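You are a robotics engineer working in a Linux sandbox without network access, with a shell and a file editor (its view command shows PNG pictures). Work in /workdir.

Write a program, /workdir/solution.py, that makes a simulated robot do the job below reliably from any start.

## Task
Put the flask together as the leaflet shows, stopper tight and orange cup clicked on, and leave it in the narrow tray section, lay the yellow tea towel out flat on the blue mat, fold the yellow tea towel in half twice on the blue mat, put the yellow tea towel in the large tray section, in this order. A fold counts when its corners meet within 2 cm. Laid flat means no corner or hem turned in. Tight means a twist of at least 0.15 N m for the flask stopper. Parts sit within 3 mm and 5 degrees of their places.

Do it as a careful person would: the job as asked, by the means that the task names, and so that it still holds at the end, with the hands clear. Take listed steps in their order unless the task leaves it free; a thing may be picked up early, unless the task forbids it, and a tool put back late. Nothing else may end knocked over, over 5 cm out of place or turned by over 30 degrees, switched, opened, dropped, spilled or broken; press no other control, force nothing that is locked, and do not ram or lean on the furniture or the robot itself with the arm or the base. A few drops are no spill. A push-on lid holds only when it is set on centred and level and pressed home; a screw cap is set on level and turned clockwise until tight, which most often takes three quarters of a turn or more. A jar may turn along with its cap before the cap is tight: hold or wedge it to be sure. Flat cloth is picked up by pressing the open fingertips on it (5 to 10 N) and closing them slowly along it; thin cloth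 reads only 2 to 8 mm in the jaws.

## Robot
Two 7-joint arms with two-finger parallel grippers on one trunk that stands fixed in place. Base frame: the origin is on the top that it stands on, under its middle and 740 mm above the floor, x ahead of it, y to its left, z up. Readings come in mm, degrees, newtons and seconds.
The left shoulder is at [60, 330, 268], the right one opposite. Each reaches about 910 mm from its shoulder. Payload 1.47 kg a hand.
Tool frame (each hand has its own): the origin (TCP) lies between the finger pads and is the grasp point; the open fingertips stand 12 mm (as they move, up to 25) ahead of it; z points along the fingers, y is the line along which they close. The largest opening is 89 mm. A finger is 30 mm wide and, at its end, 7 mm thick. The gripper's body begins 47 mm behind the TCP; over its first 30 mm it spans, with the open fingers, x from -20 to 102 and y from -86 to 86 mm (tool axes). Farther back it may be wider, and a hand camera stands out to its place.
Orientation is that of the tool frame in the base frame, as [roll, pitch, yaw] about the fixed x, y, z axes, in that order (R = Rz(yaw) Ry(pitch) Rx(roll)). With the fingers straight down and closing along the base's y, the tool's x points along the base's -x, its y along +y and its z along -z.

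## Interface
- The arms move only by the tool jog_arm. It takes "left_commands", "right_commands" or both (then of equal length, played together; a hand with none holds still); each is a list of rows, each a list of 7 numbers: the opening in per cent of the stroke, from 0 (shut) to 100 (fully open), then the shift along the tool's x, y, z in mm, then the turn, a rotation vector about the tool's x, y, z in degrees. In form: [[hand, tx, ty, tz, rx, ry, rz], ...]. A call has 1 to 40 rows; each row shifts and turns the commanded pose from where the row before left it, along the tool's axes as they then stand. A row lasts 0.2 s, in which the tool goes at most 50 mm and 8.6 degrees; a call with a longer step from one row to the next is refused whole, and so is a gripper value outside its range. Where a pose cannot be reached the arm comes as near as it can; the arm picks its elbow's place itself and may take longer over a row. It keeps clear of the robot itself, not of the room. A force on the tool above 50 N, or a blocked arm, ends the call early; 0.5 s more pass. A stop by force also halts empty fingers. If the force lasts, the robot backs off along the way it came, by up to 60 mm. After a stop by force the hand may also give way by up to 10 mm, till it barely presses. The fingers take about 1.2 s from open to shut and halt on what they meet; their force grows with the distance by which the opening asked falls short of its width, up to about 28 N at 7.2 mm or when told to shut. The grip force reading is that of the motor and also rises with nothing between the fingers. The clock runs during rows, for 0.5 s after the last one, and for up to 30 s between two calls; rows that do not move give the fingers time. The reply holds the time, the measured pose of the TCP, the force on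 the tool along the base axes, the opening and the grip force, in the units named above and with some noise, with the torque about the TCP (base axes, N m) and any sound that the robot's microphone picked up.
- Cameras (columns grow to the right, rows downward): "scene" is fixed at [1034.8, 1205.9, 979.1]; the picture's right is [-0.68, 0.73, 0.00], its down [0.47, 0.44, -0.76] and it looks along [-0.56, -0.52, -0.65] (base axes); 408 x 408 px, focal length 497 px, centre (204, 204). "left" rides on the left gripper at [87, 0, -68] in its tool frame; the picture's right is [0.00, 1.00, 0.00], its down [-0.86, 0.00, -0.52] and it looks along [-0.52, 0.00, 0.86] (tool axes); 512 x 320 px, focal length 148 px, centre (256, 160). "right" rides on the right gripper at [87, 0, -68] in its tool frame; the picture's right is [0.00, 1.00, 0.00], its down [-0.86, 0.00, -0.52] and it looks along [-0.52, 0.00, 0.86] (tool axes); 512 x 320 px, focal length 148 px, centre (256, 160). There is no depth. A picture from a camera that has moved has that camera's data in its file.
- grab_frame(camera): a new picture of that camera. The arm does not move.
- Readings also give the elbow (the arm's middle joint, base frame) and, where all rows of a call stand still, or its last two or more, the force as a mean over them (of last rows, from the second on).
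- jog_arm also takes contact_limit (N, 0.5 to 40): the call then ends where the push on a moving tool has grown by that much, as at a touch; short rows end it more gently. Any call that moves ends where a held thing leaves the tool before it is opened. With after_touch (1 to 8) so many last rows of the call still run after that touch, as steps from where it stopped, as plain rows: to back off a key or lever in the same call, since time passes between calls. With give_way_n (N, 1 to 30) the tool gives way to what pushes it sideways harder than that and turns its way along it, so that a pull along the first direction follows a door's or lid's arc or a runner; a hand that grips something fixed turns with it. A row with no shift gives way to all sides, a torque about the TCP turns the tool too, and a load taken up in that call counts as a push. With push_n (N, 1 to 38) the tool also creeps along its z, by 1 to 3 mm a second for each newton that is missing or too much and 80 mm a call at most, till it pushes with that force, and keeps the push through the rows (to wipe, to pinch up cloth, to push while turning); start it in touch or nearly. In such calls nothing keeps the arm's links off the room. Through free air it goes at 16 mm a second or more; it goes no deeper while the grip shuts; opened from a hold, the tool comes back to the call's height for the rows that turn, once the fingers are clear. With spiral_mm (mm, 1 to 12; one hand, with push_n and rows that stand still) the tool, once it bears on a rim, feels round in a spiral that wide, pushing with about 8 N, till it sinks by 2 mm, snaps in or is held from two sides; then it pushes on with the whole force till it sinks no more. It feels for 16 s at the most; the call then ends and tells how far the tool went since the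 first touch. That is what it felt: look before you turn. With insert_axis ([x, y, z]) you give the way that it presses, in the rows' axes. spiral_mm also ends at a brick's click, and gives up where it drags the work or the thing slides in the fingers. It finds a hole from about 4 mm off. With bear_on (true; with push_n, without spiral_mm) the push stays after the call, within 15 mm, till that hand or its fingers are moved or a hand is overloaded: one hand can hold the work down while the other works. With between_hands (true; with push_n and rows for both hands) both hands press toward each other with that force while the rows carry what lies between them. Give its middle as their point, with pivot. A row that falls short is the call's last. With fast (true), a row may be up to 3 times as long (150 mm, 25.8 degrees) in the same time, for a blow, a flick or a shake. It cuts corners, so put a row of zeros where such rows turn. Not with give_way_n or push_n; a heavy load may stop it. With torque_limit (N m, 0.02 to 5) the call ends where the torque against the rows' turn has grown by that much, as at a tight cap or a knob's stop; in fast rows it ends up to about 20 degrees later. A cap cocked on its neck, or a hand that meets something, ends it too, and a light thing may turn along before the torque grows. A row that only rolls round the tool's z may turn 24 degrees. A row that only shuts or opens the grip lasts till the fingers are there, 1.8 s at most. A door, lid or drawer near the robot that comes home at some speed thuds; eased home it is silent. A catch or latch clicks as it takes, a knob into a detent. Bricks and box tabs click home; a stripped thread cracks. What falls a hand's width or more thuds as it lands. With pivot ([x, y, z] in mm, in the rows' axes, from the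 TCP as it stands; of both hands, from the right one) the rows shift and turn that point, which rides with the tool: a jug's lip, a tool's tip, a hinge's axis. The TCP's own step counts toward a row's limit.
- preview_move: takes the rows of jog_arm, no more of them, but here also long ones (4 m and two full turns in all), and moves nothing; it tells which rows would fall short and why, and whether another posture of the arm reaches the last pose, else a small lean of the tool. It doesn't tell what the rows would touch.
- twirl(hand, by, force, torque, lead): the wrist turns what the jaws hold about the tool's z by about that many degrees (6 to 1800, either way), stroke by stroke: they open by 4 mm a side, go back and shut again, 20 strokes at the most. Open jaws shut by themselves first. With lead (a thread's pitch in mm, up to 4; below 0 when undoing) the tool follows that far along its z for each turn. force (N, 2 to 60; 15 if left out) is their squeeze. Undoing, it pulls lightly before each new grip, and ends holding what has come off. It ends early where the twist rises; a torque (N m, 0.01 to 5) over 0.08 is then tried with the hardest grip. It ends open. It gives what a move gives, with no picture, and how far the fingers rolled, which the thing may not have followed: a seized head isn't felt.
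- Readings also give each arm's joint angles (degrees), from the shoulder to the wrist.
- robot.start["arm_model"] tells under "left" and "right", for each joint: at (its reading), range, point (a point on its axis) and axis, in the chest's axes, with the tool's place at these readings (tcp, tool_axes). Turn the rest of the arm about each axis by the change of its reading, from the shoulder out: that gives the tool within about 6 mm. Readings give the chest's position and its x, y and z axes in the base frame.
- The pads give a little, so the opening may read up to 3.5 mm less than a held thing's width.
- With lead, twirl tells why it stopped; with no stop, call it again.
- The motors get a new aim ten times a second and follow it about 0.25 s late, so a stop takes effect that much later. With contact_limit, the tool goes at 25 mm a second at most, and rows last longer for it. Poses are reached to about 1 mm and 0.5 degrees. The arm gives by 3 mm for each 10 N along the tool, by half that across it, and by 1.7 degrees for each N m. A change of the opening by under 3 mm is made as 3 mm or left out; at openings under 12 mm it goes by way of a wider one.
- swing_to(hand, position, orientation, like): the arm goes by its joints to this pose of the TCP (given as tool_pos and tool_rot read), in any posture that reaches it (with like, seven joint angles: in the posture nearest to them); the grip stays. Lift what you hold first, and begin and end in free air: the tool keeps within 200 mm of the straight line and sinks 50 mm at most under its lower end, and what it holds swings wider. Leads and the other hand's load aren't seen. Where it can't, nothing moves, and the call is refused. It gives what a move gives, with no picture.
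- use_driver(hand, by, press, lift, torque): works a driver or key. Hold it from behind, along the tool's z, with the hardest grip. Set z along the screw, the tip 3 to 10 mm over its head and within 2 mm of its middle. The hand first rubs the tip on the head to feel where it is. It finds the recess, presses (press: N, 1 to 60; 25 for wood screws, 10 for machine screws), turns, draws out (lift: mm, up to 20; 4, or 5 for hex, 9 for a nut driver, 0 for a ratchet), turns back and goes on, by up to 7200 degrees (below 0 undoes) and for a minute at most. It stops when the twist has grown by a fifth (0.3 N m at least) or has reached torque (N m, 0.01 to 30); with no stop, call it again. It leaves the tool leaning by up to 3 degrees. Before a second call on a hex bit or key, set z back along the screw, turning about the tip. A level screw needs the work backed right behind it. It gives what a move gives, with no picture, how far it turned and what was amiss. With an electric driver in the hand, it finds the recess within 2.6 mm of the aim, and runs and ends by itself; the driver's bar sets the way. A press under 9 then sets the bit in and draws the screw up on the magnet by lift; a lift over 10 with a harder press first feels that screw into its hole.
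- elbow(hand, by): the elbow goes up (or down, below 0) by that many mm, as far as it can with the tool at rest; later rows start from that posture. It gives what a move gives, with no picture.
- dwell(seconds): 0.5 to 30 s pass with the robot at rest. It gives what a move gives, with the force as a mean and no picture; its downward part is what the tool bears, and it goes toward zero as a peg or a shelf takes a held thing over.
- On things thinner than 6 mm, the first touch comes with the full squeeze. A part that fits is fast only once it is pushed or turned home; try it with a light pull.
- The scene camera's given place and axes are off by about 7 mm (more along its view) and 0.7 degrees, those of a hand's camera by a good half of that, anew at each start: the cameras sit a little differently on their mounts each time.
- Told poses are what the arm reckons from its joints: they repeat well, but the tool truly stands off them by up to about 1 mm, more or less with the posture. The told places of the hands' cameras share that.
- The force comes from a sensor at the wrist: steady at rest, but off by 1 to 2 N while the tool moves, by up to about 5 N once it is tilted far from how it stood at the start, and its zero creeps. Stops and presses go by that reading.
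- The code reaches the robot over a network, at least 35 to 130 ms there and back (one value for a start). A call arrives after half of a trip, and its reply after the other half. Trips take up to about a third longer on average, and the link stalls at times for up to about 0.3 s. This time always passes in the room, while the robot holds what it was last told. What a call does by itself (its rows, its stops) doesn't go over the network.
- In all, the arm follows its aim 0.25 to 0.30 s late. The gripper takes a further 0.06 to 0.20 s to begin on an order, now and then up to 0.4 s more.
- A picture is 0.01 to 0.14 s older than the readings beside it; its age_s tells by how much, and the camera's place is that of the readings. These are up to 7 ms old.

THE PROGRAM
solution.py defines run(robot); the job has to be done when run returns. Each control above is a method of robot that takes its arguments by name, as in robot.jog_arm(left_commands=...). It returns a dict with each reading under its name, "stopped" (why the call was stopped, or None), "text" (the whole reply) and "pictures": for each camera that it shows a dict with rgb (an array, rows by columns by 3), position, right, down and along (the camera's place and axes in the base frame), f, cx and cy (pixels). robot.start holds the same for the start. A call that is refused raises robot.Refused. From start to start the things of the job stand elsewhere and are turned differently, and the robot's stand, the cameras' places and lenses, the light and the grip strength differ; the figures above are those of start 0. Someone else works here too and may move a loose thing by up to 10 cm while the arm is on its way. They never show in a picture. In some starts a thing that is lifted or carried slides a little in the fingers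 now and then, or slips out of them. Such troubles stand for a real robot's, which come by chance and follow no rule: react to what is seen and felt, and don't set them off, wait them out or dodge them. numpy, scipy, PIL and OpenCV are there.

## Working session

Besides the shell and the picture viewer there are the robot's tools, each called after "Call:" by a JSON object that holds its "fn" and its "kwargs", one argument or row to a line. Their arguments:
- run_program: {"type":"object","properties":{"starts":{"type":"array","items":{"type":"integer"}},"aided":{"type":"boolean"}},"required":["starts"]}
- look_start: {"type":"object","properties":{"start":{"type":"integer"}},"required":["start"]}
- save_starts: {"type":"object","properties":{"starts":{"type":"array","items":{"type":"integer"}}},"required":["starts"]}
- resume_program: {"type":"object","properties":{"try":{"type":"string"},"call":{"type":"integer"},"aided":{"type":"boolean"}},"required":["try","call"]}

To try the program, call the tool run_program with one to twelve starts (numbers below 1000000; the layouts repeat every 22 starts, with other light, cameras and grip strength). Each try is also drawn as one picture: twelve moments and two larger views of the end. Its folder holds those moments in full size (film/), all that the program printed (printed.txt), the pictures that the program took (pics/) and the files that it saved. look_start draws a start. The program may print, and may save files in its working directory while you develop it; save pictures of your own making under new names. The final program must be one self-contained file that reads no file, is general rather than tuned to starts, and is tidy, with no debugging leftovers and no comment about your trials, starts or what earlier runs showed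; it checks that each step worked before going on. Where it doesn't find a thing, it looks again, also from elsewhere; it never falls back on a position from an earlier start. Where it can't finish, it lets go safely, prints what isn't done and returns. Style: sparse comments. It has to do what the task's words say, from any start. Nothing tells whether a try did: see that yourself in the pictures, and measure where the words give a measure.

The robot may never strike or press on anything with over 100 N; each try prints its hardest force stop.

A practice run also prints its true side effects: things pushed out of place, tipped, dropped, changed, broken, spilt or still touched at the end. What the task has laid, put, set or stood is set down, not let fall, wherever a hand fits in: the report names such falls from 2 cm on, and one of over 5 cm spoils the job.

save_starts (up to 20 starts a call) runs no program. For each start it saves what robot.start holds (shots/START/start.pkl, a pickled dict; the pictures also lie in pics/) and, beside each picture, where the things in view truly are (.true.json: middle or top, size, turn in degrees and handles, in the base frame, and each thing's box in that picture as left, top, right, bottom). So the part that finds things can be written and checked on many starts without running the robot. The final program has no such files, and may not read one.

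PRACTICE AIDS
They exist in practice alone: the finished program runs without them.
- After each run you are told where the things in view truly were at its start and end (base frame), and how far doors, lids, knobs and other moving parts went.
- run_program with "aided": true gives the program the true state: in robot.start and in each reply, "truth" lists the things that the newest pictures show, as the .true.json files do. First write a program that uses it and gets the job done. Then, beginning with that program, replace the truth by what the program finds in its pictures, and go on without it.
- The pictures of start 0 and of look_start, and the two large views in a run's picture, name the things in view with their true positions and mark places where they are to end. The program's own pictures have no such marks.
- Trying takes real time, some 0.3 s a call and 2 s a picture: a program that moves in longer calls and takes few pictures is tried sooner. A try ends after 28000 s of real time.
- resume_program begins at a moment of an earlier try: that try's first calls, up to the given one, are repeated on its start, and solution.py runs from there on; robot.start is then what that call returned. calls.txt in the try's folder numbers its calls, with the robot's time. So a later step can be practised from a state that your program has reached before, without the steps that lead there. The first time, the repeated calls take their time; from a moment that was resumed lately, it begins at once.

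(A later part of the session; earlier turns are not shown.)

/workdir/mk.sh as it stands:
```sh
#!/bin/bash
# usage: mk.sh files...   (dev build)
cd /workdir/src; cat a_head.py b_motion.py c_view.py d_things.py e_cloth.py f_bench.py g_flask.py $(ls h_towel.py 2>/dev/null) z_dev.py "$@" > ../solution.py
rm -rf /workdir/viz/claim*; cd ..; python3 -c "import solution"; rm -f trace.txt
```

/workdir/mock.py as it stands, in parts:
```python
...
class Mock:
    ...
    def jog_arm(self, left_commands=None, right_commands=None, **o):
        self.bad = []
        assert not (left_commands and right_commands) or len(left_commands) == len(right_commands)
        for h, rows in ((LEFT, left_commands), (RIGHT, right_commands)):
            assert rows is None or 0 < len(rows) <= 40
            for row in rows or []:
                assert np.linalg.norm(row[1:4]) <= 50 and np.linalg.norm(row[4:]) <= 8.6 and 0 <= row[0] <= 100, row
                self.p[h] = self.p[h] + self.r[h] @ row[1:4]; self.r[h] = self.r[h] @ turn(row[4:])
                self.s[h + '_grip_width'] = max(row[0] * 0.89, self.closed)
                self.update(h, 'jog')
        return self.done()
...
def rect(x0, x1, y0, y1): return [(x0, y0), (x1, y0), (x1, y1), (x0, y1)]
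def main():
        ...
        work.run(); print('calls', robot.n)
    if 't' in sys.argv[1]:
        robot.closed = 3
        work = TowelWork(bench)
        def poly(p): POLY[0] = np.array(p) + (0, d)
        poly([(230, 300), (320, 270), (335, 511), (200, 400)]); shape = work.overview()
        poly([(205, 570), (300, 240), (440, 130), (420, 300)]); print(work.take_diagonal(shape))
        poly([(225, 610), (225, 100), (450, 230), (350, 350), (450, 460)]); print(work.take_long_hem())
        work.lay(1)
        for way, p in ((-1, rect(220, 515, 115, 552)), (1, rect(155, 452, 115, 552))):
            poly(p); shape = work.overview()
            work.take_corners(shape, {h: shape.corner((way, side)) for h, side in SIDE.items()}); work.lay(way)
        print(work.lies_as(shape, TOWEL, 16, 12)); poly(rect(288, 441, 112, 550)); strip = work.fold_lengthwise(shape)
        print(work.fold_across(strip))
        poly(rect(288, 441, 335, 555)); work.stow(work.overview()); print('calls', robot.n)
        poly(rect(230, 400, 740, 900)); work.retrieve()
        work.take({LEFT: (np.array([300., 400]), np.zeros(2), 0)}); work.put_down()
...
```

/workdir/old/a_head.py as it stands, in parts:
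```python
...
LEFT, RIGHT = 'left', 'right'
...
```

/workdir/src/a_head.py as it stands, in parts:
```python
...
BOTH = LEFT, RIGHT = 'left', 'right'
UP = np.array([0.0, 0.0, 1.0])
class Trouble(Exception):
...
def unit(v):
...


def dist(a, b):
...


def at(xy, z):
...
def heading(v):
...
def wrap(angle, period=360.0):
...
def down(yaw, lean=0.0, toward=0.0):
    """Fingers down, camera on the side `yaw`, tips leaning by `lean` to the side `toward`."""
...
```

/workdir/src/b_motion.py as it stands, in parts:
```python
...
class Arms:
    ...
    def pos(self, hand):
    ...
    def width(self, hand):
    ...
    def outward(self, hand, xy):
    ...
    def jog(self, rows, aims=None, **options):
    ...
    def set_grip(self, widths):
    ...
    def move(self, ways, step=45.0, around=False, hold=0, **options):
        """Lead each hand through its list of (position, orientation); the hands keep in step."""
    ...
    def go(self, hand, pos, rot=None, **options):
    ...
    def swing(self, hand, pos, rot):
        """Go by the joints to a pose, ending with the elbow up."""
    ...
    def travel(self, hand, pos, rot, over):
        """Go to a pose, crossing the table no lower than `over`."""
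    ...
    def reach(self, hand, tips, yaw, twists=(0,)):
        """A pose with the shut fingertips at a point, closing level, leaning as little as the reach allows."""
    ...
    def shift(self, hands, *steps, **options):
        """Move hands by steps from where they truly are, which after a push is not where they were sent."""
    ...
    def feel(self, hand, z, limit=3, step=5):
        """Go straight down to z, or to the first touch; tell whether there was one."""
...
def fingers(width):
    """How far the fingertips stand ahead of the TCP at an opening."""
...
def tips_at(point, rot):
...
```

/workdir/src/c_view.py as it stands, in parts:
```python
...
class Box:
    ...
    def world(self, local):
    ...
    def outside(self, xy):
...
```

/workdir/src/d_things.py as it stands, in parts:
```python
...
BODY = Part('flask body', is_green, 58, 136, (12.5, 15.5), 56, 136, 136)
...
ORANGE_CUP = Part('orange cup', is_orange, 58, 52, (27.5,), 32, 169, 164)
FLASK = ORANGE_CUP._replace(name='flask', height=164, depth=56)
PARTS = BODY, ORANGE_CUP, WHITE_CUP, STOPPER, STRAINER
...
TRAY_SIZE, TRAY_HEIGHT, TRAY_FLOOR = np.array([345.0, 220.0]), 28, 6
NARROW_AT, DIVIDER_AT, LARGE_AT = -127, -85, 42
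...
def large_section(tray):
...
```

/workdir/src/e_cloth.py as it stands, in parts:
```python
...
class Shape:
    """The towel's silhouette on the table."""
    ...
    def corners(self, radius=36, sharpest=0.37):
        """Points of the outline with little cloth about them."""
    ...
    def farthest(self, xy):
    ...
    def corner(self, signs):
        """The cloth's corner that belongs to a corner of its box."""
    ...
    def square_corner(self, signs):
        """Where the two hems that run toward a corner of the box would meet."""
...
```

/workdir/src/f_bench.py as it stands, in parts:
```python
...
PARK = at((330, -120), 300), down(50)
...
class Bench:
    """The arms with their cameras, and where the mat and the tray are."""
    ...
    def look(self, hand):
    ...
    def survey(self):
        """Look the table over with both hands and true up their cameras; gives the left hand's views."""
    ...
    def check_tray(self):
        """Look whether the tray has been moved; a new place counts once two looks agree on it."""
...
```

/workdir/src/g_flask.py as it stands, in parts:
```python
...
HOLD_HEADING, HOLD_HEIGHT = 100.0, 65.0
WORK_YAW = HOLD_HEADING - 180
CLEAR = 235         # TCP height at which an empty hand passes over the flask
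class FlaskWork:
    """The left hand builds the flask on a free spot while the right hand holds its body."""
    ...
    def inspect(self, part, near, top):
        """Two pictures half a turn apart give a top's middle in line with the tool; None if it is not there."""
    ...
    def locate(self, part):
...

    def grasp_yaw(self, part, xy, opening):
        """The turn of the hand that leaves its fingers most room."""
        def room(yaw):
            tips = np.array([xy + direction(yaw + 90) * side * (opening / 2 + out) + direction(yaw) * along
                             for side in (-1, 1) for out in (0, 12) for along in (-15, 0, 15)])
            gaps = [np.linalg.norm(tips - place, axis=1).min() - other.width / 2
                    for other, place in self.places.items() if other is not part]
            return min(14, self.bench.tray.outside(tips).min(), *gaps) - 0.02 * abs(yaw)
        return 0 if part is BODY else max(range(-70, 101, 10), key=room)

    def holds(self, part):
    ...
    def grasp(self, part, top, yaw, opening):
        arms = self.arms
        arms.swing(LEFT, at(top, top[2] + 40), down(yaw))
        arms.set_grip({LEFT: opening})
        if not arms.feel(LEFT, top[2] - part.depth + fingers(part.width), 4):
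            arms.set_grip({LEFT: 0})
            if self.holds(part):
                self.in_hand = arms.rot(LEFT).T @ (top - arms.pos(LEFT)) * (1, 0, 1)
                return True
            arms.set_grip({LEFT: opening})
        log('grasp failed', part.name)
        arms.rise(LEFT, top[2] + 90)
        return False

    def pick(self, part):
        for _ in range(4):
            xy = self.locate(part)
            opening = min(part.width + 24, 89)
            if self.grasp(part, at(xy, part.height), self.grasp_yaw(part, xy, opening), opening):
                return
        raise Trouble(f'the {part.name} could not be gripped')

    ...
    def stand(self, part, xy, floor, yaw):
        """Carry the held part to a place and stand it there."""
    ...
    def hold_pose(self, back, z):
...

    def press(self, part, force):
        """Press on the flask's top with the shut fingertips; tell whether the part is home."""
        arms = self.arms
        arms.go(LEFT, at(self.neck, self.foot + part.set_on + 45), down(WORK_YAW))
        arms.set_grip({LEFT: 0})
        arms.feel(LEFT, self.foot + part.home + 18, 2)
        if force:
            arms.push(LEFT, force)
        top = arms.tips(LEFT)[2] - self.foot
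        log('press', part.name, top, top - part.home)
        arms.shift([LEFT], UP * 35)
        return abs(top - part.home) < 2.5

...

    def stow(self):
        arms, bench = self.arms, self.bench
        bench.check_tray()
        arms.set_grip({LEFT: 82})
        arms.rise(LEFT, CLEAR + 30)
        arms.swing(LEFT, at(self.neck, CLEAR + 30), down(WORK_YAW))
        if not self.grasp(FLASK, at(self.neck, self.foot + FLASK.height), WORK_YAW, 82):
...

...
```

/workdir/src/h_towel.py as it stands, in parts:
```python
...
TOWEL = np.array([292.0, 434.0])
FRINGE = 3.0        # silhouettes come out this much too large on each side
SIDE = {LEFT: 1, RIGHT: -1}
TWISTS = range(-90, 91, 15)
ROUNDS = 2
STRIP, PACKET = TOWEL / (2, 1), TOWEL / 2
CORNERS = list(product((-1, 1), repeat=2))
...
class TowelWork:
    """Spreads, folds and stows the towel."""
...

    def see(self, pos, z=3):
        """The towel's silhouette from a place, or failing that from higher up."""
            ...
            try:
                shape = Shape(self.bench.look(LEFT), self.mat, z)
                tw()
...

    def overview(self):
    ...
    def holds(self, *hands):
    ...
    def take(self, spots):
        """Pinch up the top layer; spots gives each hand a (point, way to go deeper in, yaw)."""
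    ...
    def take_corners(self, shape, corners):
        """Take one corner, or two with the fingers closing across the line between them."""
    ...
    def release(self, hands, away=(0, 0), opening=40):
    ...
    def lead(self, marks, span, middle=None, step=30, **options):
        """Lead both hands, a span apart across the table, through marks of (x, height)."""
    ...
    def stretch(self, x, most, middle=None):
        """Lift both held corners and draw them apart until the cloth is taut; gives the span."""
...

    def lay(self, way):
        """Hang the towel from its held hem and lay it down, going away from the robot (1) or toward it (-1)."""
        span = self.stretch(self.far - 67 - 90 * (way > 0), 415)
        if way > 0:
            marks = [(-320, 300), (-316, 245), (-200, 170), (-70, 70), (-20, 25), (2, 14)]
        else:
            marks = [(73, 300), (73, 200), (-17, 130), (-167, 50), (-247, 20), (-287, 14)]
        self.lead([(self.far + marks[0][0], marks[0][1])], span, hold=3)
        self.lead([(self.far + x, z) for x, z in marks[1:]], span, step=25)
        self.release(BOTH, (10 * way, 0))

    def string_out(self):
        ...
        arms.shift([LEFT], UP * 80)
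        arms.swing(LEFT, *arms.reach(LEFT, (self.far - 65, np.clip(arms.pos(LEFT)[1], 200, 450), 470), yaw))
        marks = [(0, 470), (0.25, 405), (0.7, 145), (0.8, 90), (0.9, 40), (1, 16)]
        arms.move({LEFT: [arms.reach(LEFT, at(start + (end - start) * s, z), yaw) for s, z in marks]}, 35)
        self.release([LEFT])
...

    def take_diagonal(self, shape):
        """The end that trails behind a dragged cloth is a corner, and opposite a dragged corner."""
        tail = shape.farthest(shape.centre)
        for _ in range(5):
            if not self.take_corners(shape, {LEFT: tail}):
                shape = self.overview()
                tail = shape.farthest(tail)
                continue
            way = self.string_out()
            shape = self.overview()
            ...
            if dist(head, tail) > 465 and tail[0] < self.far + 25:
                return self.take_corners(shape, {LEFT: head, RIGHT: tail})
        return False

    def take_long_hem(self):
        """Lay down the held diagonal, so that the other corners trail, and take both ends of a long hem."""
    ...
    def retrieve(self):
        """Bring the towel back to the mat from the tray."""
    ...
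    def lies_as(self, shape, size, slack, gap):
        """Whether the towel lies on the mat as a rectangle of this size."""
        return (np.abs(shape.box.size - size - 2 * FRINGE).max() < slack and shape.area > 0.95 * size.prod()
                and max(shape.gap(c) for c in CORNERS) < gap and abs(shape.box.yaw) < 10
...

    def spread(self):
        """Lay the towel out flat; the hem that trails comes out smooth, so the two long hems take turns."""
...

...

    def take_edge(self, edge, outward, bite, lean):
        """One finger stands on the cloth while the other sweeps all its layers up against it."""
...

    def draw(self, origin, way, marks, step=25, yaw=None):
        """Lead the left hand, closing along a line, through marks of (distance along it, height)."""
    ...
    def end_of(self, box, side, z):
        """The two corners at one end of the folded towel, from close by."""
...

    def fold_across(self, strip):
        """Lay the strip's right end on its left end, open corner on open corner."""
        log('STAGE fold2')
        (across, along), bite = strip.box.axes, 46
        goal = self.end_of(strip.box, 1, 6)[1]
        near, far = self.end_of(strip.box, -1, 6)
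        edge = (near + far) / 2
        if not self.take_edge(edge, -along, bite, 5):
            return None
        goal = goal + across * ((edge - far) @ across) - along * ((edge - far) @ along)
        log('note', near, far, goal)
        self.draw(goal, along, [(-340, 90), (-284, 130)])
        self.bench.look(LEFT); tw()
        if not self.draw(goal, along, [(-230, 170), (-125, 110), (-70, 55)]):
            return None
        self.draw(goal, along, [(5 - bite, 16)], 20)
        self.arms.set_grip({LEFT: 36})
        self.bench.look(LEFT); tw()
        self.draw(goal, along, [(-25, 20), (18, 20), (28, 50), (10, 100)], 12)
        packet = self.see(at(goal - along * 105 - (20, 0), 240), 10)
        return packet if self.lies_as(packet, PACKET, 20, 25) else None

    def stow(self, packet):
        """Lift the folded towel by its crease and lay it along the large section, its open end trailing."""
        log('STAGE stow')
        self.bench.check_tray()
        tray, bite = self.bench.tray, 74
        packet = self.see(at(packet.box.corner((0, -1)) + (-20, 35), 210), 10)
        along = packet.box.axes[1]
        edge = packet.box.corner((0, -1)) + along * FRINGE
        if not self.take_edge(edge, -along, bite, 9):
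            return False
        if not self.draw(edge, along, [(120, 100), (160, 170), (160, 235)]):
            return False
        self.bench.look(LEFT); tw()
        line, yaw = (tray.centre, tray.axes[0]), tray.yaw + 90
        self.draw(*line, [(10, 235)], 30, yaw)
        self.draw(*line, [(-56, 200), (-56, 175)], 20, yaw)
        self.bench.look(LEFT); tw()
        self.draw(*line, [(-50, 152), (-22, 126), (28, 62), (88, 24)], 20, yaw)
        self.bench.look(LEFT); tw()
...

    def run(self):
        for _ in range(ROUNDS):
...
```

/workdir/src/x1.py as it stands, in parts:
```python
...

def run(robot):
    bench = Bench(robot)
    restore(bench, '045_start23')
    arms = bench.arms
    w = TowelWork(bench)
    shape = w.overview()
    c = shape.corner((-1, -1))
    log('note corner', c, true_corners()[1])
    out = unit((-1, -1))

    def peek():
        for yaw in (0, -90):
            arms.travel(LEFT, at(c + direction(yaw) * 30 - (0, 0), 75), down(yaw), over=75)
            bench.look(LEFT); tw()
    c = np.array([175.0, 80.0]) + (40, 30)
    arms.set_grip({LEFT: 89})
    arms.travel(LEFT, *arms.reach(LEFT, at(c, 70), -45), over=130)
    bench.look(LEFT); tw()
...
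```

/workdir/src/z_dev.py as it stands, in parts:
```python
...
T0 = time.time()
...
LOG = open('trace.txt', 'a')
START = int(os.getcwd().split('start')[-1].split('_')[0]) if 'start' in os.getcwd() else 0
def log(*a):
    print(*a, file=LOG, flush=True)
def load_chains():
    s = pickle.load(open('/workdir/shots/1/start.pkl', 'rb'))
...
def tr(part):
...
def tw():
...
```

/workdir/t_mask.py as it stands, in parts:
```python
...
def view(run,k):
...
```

```bash
cd /workdir; cp src/h_towel.py old/h_towel_045.py; python3 - <<'EOF'
s=open('src/h_towel.py').read()
def rep(a,b):
    global s
    assert a in s, a
    s=s.replace(a,b)
rep("ROUNDS = 2","ROUNDS = 4")
rep("def see(self, pos, z=3):","def see(self, pos, z=3, box=None):")
rep("Shape(self.bench.look(LEFT), self.mat, z)","Shape(self.bench.look(LEFT), self.mat, z, box)")
rep('''    def lay(self, way):
        """Hang the towel from its held hem and lay it down, going away from the robot (1) or toward it (-1)."""
        span = self.stretch(self.far - 67 - 90 * (way > 0), 415)
''','''    def shake(self, hands, stroke=70):
        """Swing the hanging towel so that clinging flaps fall open."""
        arms = self.arms
        rows = {h: [[0, 0, s * stroke * np.sign(arms.rot(h)[0, 1]), 0, 0, 0, 0]
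                    for s in (0.5, 0, -1, 0, 1, 0, -1, 0, 1, 0, -0.5, 0, 0, 0, 0)] for h in hands}
        arms.jog(rows, {h: arms.aim[h] for h in hands}, fast=True)
        log('note shake', [arms.width(h) for h in hands])

    def lay(self, way, shake=False):
        """Hang the towel from its held hem and lay it down, going away from the robot (1) or toward it (-1)."""
        span = self.stretch(self.far - 67 - 90 * (way > 0), 415)
        if shake:
            self.shake(BOTH)
        VAR['lay'] = (VAR['lay'] + (way < 0)) % 3
        last = 14 if VAR['lay'] == 0 else 30
        log('VARIANT lay', VAR['lay'])
''')
rep("(-20, 25), (2, 14)]","(-20, 25), (2, 14)]")
rep("(-167, 50), (-247, 20), (-287, 14)]","(-167, 50), (-247, max(last, 20)), (-284, last)]")
rep('''        self.release(BOTH, (10 * way, 0))
''','''        if way < 0 and VAR['lay'] != 1:
            arms = self.arms
            arms.set_grip(dict.fromkeys(BOTH, 40))
            for x, y in ([(-284, 0)] if VAR['lay'] == 0 else [(-262, -6)]) + [(-335, 22)]:
                poses = {h: arms.reach(h, (self.far + x, self.middle + side * (span / 2 + y), 8), 90) for h, side in SIDE.items()}
                arms.move({h: [(p + UP * 15 * abs(r[2, 0]), r)] for h, (p, r) in poses.items()}, 10)
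        self.release(BOTH, (10 * way, 0))
''')
rep('''np.clip(arms.pos(LEFT)[1], 200, 450), 470), yaw))
        marks = [(0, 470), (0.25, 405), (0.7, 145), (0.8, 90), (0.9, 40), (1, 16)]
''','''np.clip(arms.pos(LEFT)[1], 200, 450), 555), yaw))
        self.shake([LEFT])
        marks = [(0, 545), (0.1, 480), (0.3, 385), (0.7, 145), (0.8, 90), (0.9, 40), (1, 16)]
''')
rep('''        tail = shape.farthest(shape.centre)
        for _ in range(5):
            if not self.take_corners(shape, {LEFT: tail}):
                shape = self.overview()
                tail = shape.farthest(tail)
                continue
''','''        spot = shape.farthest(shape.centre)
        for attempt in range(6):
            if not self.take_corners(shape, {LEFT: spot}):
                shape = self.overview()
                spot = shape.farthest(spot)
                continue
''')
rep('''                return self.take_corners(shape, {LEFT: head, RIGHT: tail})
''','''                return self.take_corners(shape, {LEFT: head, RIGHT: tail})
            flaps = [c for c in shape.corners() if min(dist(c, head), dist(c, tail)) > 90]
            spot = flaps[0] if flaps and attempt % 2 else tail
''')
rep('''        """Whether the towel lies on the mat as a rectangle of this size."""
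''','''        """Whether the towel lies on the mat as a rectangle of this size."""
''')
old=s[s.index("    def spread(self):"):s.index("    def take_edge(")]
new='''    def iron(self, start, end, z):
        """Pass the shut fingertips just over the cloth, which runs out its waves and curls."""
        arms = self.arms
        yaw = wrap(heading(end - start), 180) + 90
        poses = [arms.reach(LEFT, at(xy, z), yaw - 180 * (yaw > 90 + arms.outward(LEFT, end))) for xy in (start, end)]
        (first, rot), (last, end_rot) = [(pos + UP * 15 * abs(rot[2, 0]), rot) for pos, rot in poses]
        arms.travel(LEFT, first + UP * 45, rot, over=80)
        arms.set_grip({LEFT: 0})
        arms.move({LEFT: [(first, rot), (last, end_rot), (last + UP * 50, end_rot)]}, 14)
        arms.set_grip({LEFT: 44})

    def hems(self, shape):
        """Where the hems meet at each corner and how much cloth is missing there, each seen from above it."""
        near = {side: self.see((145, shape.box.corner((-1, side))[1] - 25 * side, 210), box=shape.box)
                for side in (-1, 1)}
        views = {c: shape if c[0] > 0 else near[c[1]] for c in CORNERS}
        log('note hems', [(view.square_corner(c).round(), round(view.gap(c))) for c, view in views.items()])
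        return {c: (view.square_corner(c), view.gap(c)) for c, view in views.items()}

    def smooth(self, shape):
        """Iron out curled corners; gives the four corners if the towel then lies flat."""
        for attempt in range(2):
            if not self.lies_as(shape, TOWEL, 20, 30):
                return None
            hems = self.hems(shape)
            if max(gap for _, gap in hems.values()) < (10 if attempt else 7):
                return {c: xy for c, (xy, _) in hems.items()}
            if attempt == 0:
                for c, (xy, gap) in hems.items():
                    if gap >= 7:
                        log('note iron', c)
                        self.iron(xy - 50 * np.array(c), xy + 10 * np.array(c), 7.5)
                shape = self.overview()
        return None

    def spread(self):
        """Lay the towel out flat; the hem that trails comes out smooth, so the two long hems take turns."""
        way, in_a_row = 1, 0
        for _ in range(30):
            shape = self.overview()
            if self.lies_as(shape, TOWEL, 20, 30):
                flat = self.smooth(shape)
                if flat:
                    log('FLAT')
                    return flat
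                shape = self.overview()
            nearly = shape.area > 0.7 * TOWEL.prod() and abs(shape.box.yaw) < 25
            if self.bench.tray.outside(shape.outline).min() < 15:
                self.retrieve()
                continue
            if nearly and shape.box.size[1] > (370 if in_a_row < 2 else 430) and in_a_row < 6:
                way, in_a_row = -way, in_a_row + 1
                held = self.take_corners(shape, {h: shape.corner((way, side)) for h, side in SIDE.items()})
            else:
                way, in_a_row = 1, 0
                held = self.take_diagonal(shape) and self.take_long_hem()
            if held:
                log('LAY', way)
                self.lay(way, shake=in_a_row == 0)
        raise Trouble('the towel could not be laid out flat')

    def fold_lengthwise(self, corners):
        """Lift the towel by its middle line, let the halves hang together, and draw it back over the table's edge."""
        log('STAGE fold1')
        ends = {h: (corners[-1, side] + corners[1, side]) / 2 for h, side in SIDE.items()}
        along, centre = unit(ends[LEFT] - ends[RIGHT]), (ends[LEFT] + ends[RIGHT]) / 2
        if not self.take({h: (ends[h] - 20 * side * along, -side * along, heading(along)) for h, side in SIDE.items()}):
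            return None
        span = self.span()
        self.lead([(centre[0], 160)], span, centre[1], step=25, hold=2)
        if not self.holds(*BOTH):
            return None
        self.lead([(self.far + 73, 160)], span + 4, step=25, hold=10)
        self.lead([(self.far + x, z) for x, z in [(73, 90), (-17, 55), (-119, 20), (-162, 8)]], span + 4, step=20)
        self.release(BOTH, (-15, 0), opening=30)
        strip = self.overview()
        return strip if self.lies_as(strip, STRIP, 22, 30) else None

'''
s=s.replace(old,new)
old=s[s.index("    def fold_across("):s.index("    def run(self):")]
new='''    def fold_across(self, strip):
        """Lay the strip's right end on its left end, open corner on open corner."""
        log('STAGE fold2')
        VAR['fold'] = v = (VAR['fold'] + 1) % 3
        log('VARIANT fold', v)
        (across, along), bite = strip.box.axes, 46
        goal = self.end_of(strip.box, 1, 6)[1]
        near, far = self.end_of(strip.box, -1, 6)
        inset = 45 if v == 2 else 73
        edge = far + unit(near - far) * inset
        if not self.take_edge(edge, -along, bite, 5):
            return None
        log('note', near, far, goal)
        line = goal - across * inset
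        self.draw(line, along, [(-340, 90), (-284, 130)])
        if not self.draw(line, along, [(-230, 170), (-125, 110), (-70, 55)]):
            return None
        if v == 1:
            rot = down(strip.box.yaw, 45, heading(-along))
            self.arms.go(LEFT, *tips_at(at(line + along * (6 - bite), 34), rot), step=20, hold=1)
            self.arms.set_grip({LEFT: 30})
            self.bench.look(LEFT); tw()
            self.arms.move({LEFT: [tips_at(at(line + along * u, z), rot) for u, z in [(20, 34), (35, 90)]]}, 12)
            self.bench.look(LEFT); tw()
            self.iron(line - along * 75, line + along * 25, 20)
        else:
            self.draw(line, along, [(9 - bite, 16)], 20)
            self.arms.set_grip({LEFT: 36})
            self.bench.look(LEFT); tw()
            self.draw(line, along, [(-22, 20), (22, 20), (32, 50), (10, 100)], 12)
        self.bench.look(LEFT); tw()
        side = goal - across * 14
        self.iron(side - along * 75, side + along * 25, 20)
        self.bench.look(LEFT); tw()
        self.iron(side - along * 75, side + along * 25, 16)
        packet = self.see(at(goal - along * 105 - (90, 0), 240), 10)
        return packet if self.lies_as(packet, PACKET, 26, 25) else None

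    def stow(self, packet):
        """Lift the folded towel by its crease and draw it into the large section over the rim, its open end trailing."""
        log('STAGE stow')
        self.bench.check_tray()
        tray, bite = self.bench.tray, 74
        packet = self.see(at(packet.box.corner((0, -1)) + (-20, 35), 210), 10)
        along = packet.box.axes[1]
        edge = packet.box.corner((0, -1)) + along * FRINGE
        if not self.take_edge(edge, -along, bite, 9):
            return False
        if not self.draw(edge, along, [(120, 100), (160, 170), (160, 235)]):
            return False
        self.bench.look(LEFT); tw()
        line, yaw = (tray.centre, tray.axes[0]), tray.yaw - 90
        self.draw(*line, [(200, 235)], 30, yaw)
        self.draw(*line, [(205, 175)], 20, yaw)
        self.bench.look(LEFT); tw()
        self.draw(*line, [(170, 148), (110, 103), (50, 55), (0, 24)], 20, yaw)
        self.bench.look(LEFT); tw()
        VAR['stow'] = (VAR['stow'] + 1) % 2
        log('VARIANT stow', VAR['stow'])
        if VAR['stow']:
            self.arms.jog({LEFT: [[g, 0, -np.sign(self.arms.rot(LEFT)[0, 1]) * 5, 0, 0, 0, 0] for g in (24, 35, 46, 57)]})
        self.release([LEFT], opening=50)
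        packet = self.see(at(tray.world((LARGE_AT, 0)) - (20, 0), 260), 18)
        log('note outside', large_section(tray).outside(packet.outline).max())
        return (large_section(tray).outside(packet.outline).max() < 12
                and np.abs(packet.box.size - PACKET[::-1] - 2 * FRINGE).max() < 28)

'''
s=s.replace(old,new)
open('src/h_towel.py','w').write(s)

s=open('src/g_flask.py').read()
rep("def grasp_yaw(self, part, xy, opening):","def grasp_yaw(self, part, xy, opening, failed):")
rep('''            return min(14, self.bench.tray.outside(tips).min(), *gaps) - 0.02 * abs(yaw)
        return 0 if part is BODY else max(range(-70, 101, 10), key=room)
''','''            shunned = any(abs(yaw - other) < 35 for other in failed)
            return min(14, self.bench.tray.outside(tips).min(), *gaps) - 0.02 * abs(yaw) - 50 * shunned
        return 0 if part is BODY else max(range(-70, 101, 10), key=room)
''')
rep('''        if not arms.feel(LEFT, top[2] - part.depth + fingers(part.width), 4):
            arms.set_grip({LEFT: 0})
''','''        if arms.feel(LEFT, top[2] - part.depth + fingers(part.width), 4):
            arms.shift([LEFT], UP * 3)
        if top[2] - arms.pos(LEFT)[2] + fingers(part.width) > part.depth / 2:
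            arms.set_grip({LEFT: 0})
''')
rep('''        for _ in range(4):
            xy = self.locate(part)
            opening = min(part.width + 24, 89)
            if self.grasp(part, at(xy, part.height), self.grasp_yaw(part, xy, opening), opening):
                return
''','''        opening, yaws = min(part.width + 24, 89), []
        for _ in range(5):
            xy = self.locate(part)
            yaws.append(self.grasp_yaw(part, xy, opening, yaws))
            if self.grasp(part, at(xy, part.height), yaws[-1], opening):
                return
''')
rep('''    def press(self, part, force):
        """Press on the flask's top with the shut fingertips; tell whether the part is home."""
        arms = self.arms
        arms.go(LEFT, at(self.neck, self.foot + part.set_on + 45), down(WORK_YAW))
''','''    def press(self, part, force):
        """Press on the flask's top with the shut fingertips; tell whether the part is home."""
        arms = self.arms
        arms.go(LEFT, at(self.neck, self.foot + part.set_on + 45))
''')
old=s[s.index("    def stow(self):"):s.index("    def run(self):")]
new='''    def free_right_hand(self):
        self.arms.set_grip({RIGHT: 89})
        self.arms.move({RIGHT: [self.hold_pose(75, HOLD_HEIGHT), self.hold_pose(200, 210)]}, step=30)
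        self.arms.swing(RIGHT, *PARK)

    def find_flask(self, *guesses):
        """Find the standing flask at one of some (place, floor), or else anywhere on the table."""
        for xy, floor in guesses:
            self.neck, self.foot = self.inspect(FLASK, xy, floor + FLASK.height), floor
            if self.neck is not None:
                return
        self.loose, self.places = [FLASK], {}
        self.neck, self.foot = self.locate(FLASK), 0.0

    def stow(self):
        arms, bench = self.arms, self.bench
        bench.check_tray()
        for attempt in range(4):
            place = bench.tray.world((NARROW_AT, 45))
            arms.set_grip({LEFT: 82})
            arms.travel(LEFT, at(self.neck, CLEAR + 30), down(WORK_YAW), over=CLEAR + 30)
            held = self.grasp(FLASK, at(self.neck, self.foot + FLASK.height), WORK_YAW, 82)
            if attempt == 0:
                self.free_right_hand()
            stood = held and self.stand(FLASK, place, TRAY_FLOOR, 0)
            self.find_flask(*[(place, TRAY_FLOOR), (self.neck, self.foot)][::1 if stood else -1])
            if not (stood and self.press(ORANGE_CUP, 0)) and not self.press(ORANGE_CUP, 20):
                raise Trouble('the orange cup has come off its seat')
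            for part in PARTS: tr(part)
            if self.foot == TRAY_FLOOR and dist(self.neck, place) < 15:
                return
        raise Trouble('the flask does not stand in the narrow section')

'''
s=s.replace(old,new)
open('src/g_flask.py','w').write(s)

s=open('src/z_dev.py').read()
rep('''def log(*a):
    print(*a, file=LOG, flush=True)
''','''VAR = dict(lay=START % 3, fold=START % 3, stow=START // 3 % 2)
BUDGET = [1e9]
class TimeUp(BaseException): pass
def log(*a):
    print(*a, file=LOG, flush=True)
    if a[0] in ('length', 'STAGE spread', 'LAY') and time.time() - T0 > BUDGET[0] + (200 if a[0] == 'LAY' else 0): raise TimeUp
''')
open('src/z_dev.py','w').write(s)
open('src/x1.py','w').write('''

def run(robot):
    BUDGET[0] = 1900
    bench = Bench(robot)
    try:
        FlaskWork(bench, bench.survey()).run()
    except (Trouble, robot.Refused) as why:
        print('Flask:', why)
        return
    try:
        while time.time() - T0 < 1450:
            TowelWork(bench).run()
            log('note DONE')
    except (Trouble, robot.Refused, TimeUp) as why:
        print('Towel:', why)
''')
s=open('mock.py').read()
rep("assert np.linalg.norm(row[1:4]) <= 50 and","assert np.linalg.norm(row[1:4]) <= 50 * (3 if o.get('fast') else 1) and")
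rep("work.lay(1)\n","work.lay(1, True)\n")
rep("poly(rect(288, 441, 112, 550)); strip = work.fold_lengthwise(shape)","flat = work.smooth(shape); [work.iron(xy - 50 * np.array(c), xy + 10 * np.array(c), 7.5) for c, xy in flat.items()]; poly(rect(288, 441, 112, 550)); strip = work.fold_lengthwise(flat)")
rep("print(work.fold_across(strip))","print([work.fold_across(strip) for _ in range(3)])")
rep("for way, p in ((-1, rect(220, 515, 115, 552)),","for way, p in ((-1, rect(220, 515, 115, 552)), (-1, rect(220, 515, 115, 552)), (-1, rect(220, 515, 115, 552)),")
open('mock.py','w').write(s)
EOF
./mk.sh x1.py; python3 mock.py ft; rm -f trace.txt
```

```text
mat 327
calls 118
True
True
True
STAGE fold1
STAGE fold2
STAGE fold2
STAGE fold2
[None, None, None]
STAGE stow
calls 385
mat 277
calls 118
  unreachable 2 ('left', array([291., 366., 152.])) ('left', array([282., 383., 133.])) ['take_diagonal', 'string_out']
True
True
True
STAGE fold1
STAGE fold2
STAGE fold2
STAGE fold2
[None, None, None]
STAGE stow
calls 383
  unreachable 2 ('left', array([291., 366., 152.])) ('left', array([282., 383., 133.])) ['retrieve', 'string_out']
```

```bash
cd /workdir; sed -i 's/arms.travel(LEFT, first + UP \* 45, rot, over=80)/arms.travel(LEFT, first + UP * 45, rot, over=105)/' src/h_towel.py; ./mk.sh x1.py
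```

```text
(no output)
```

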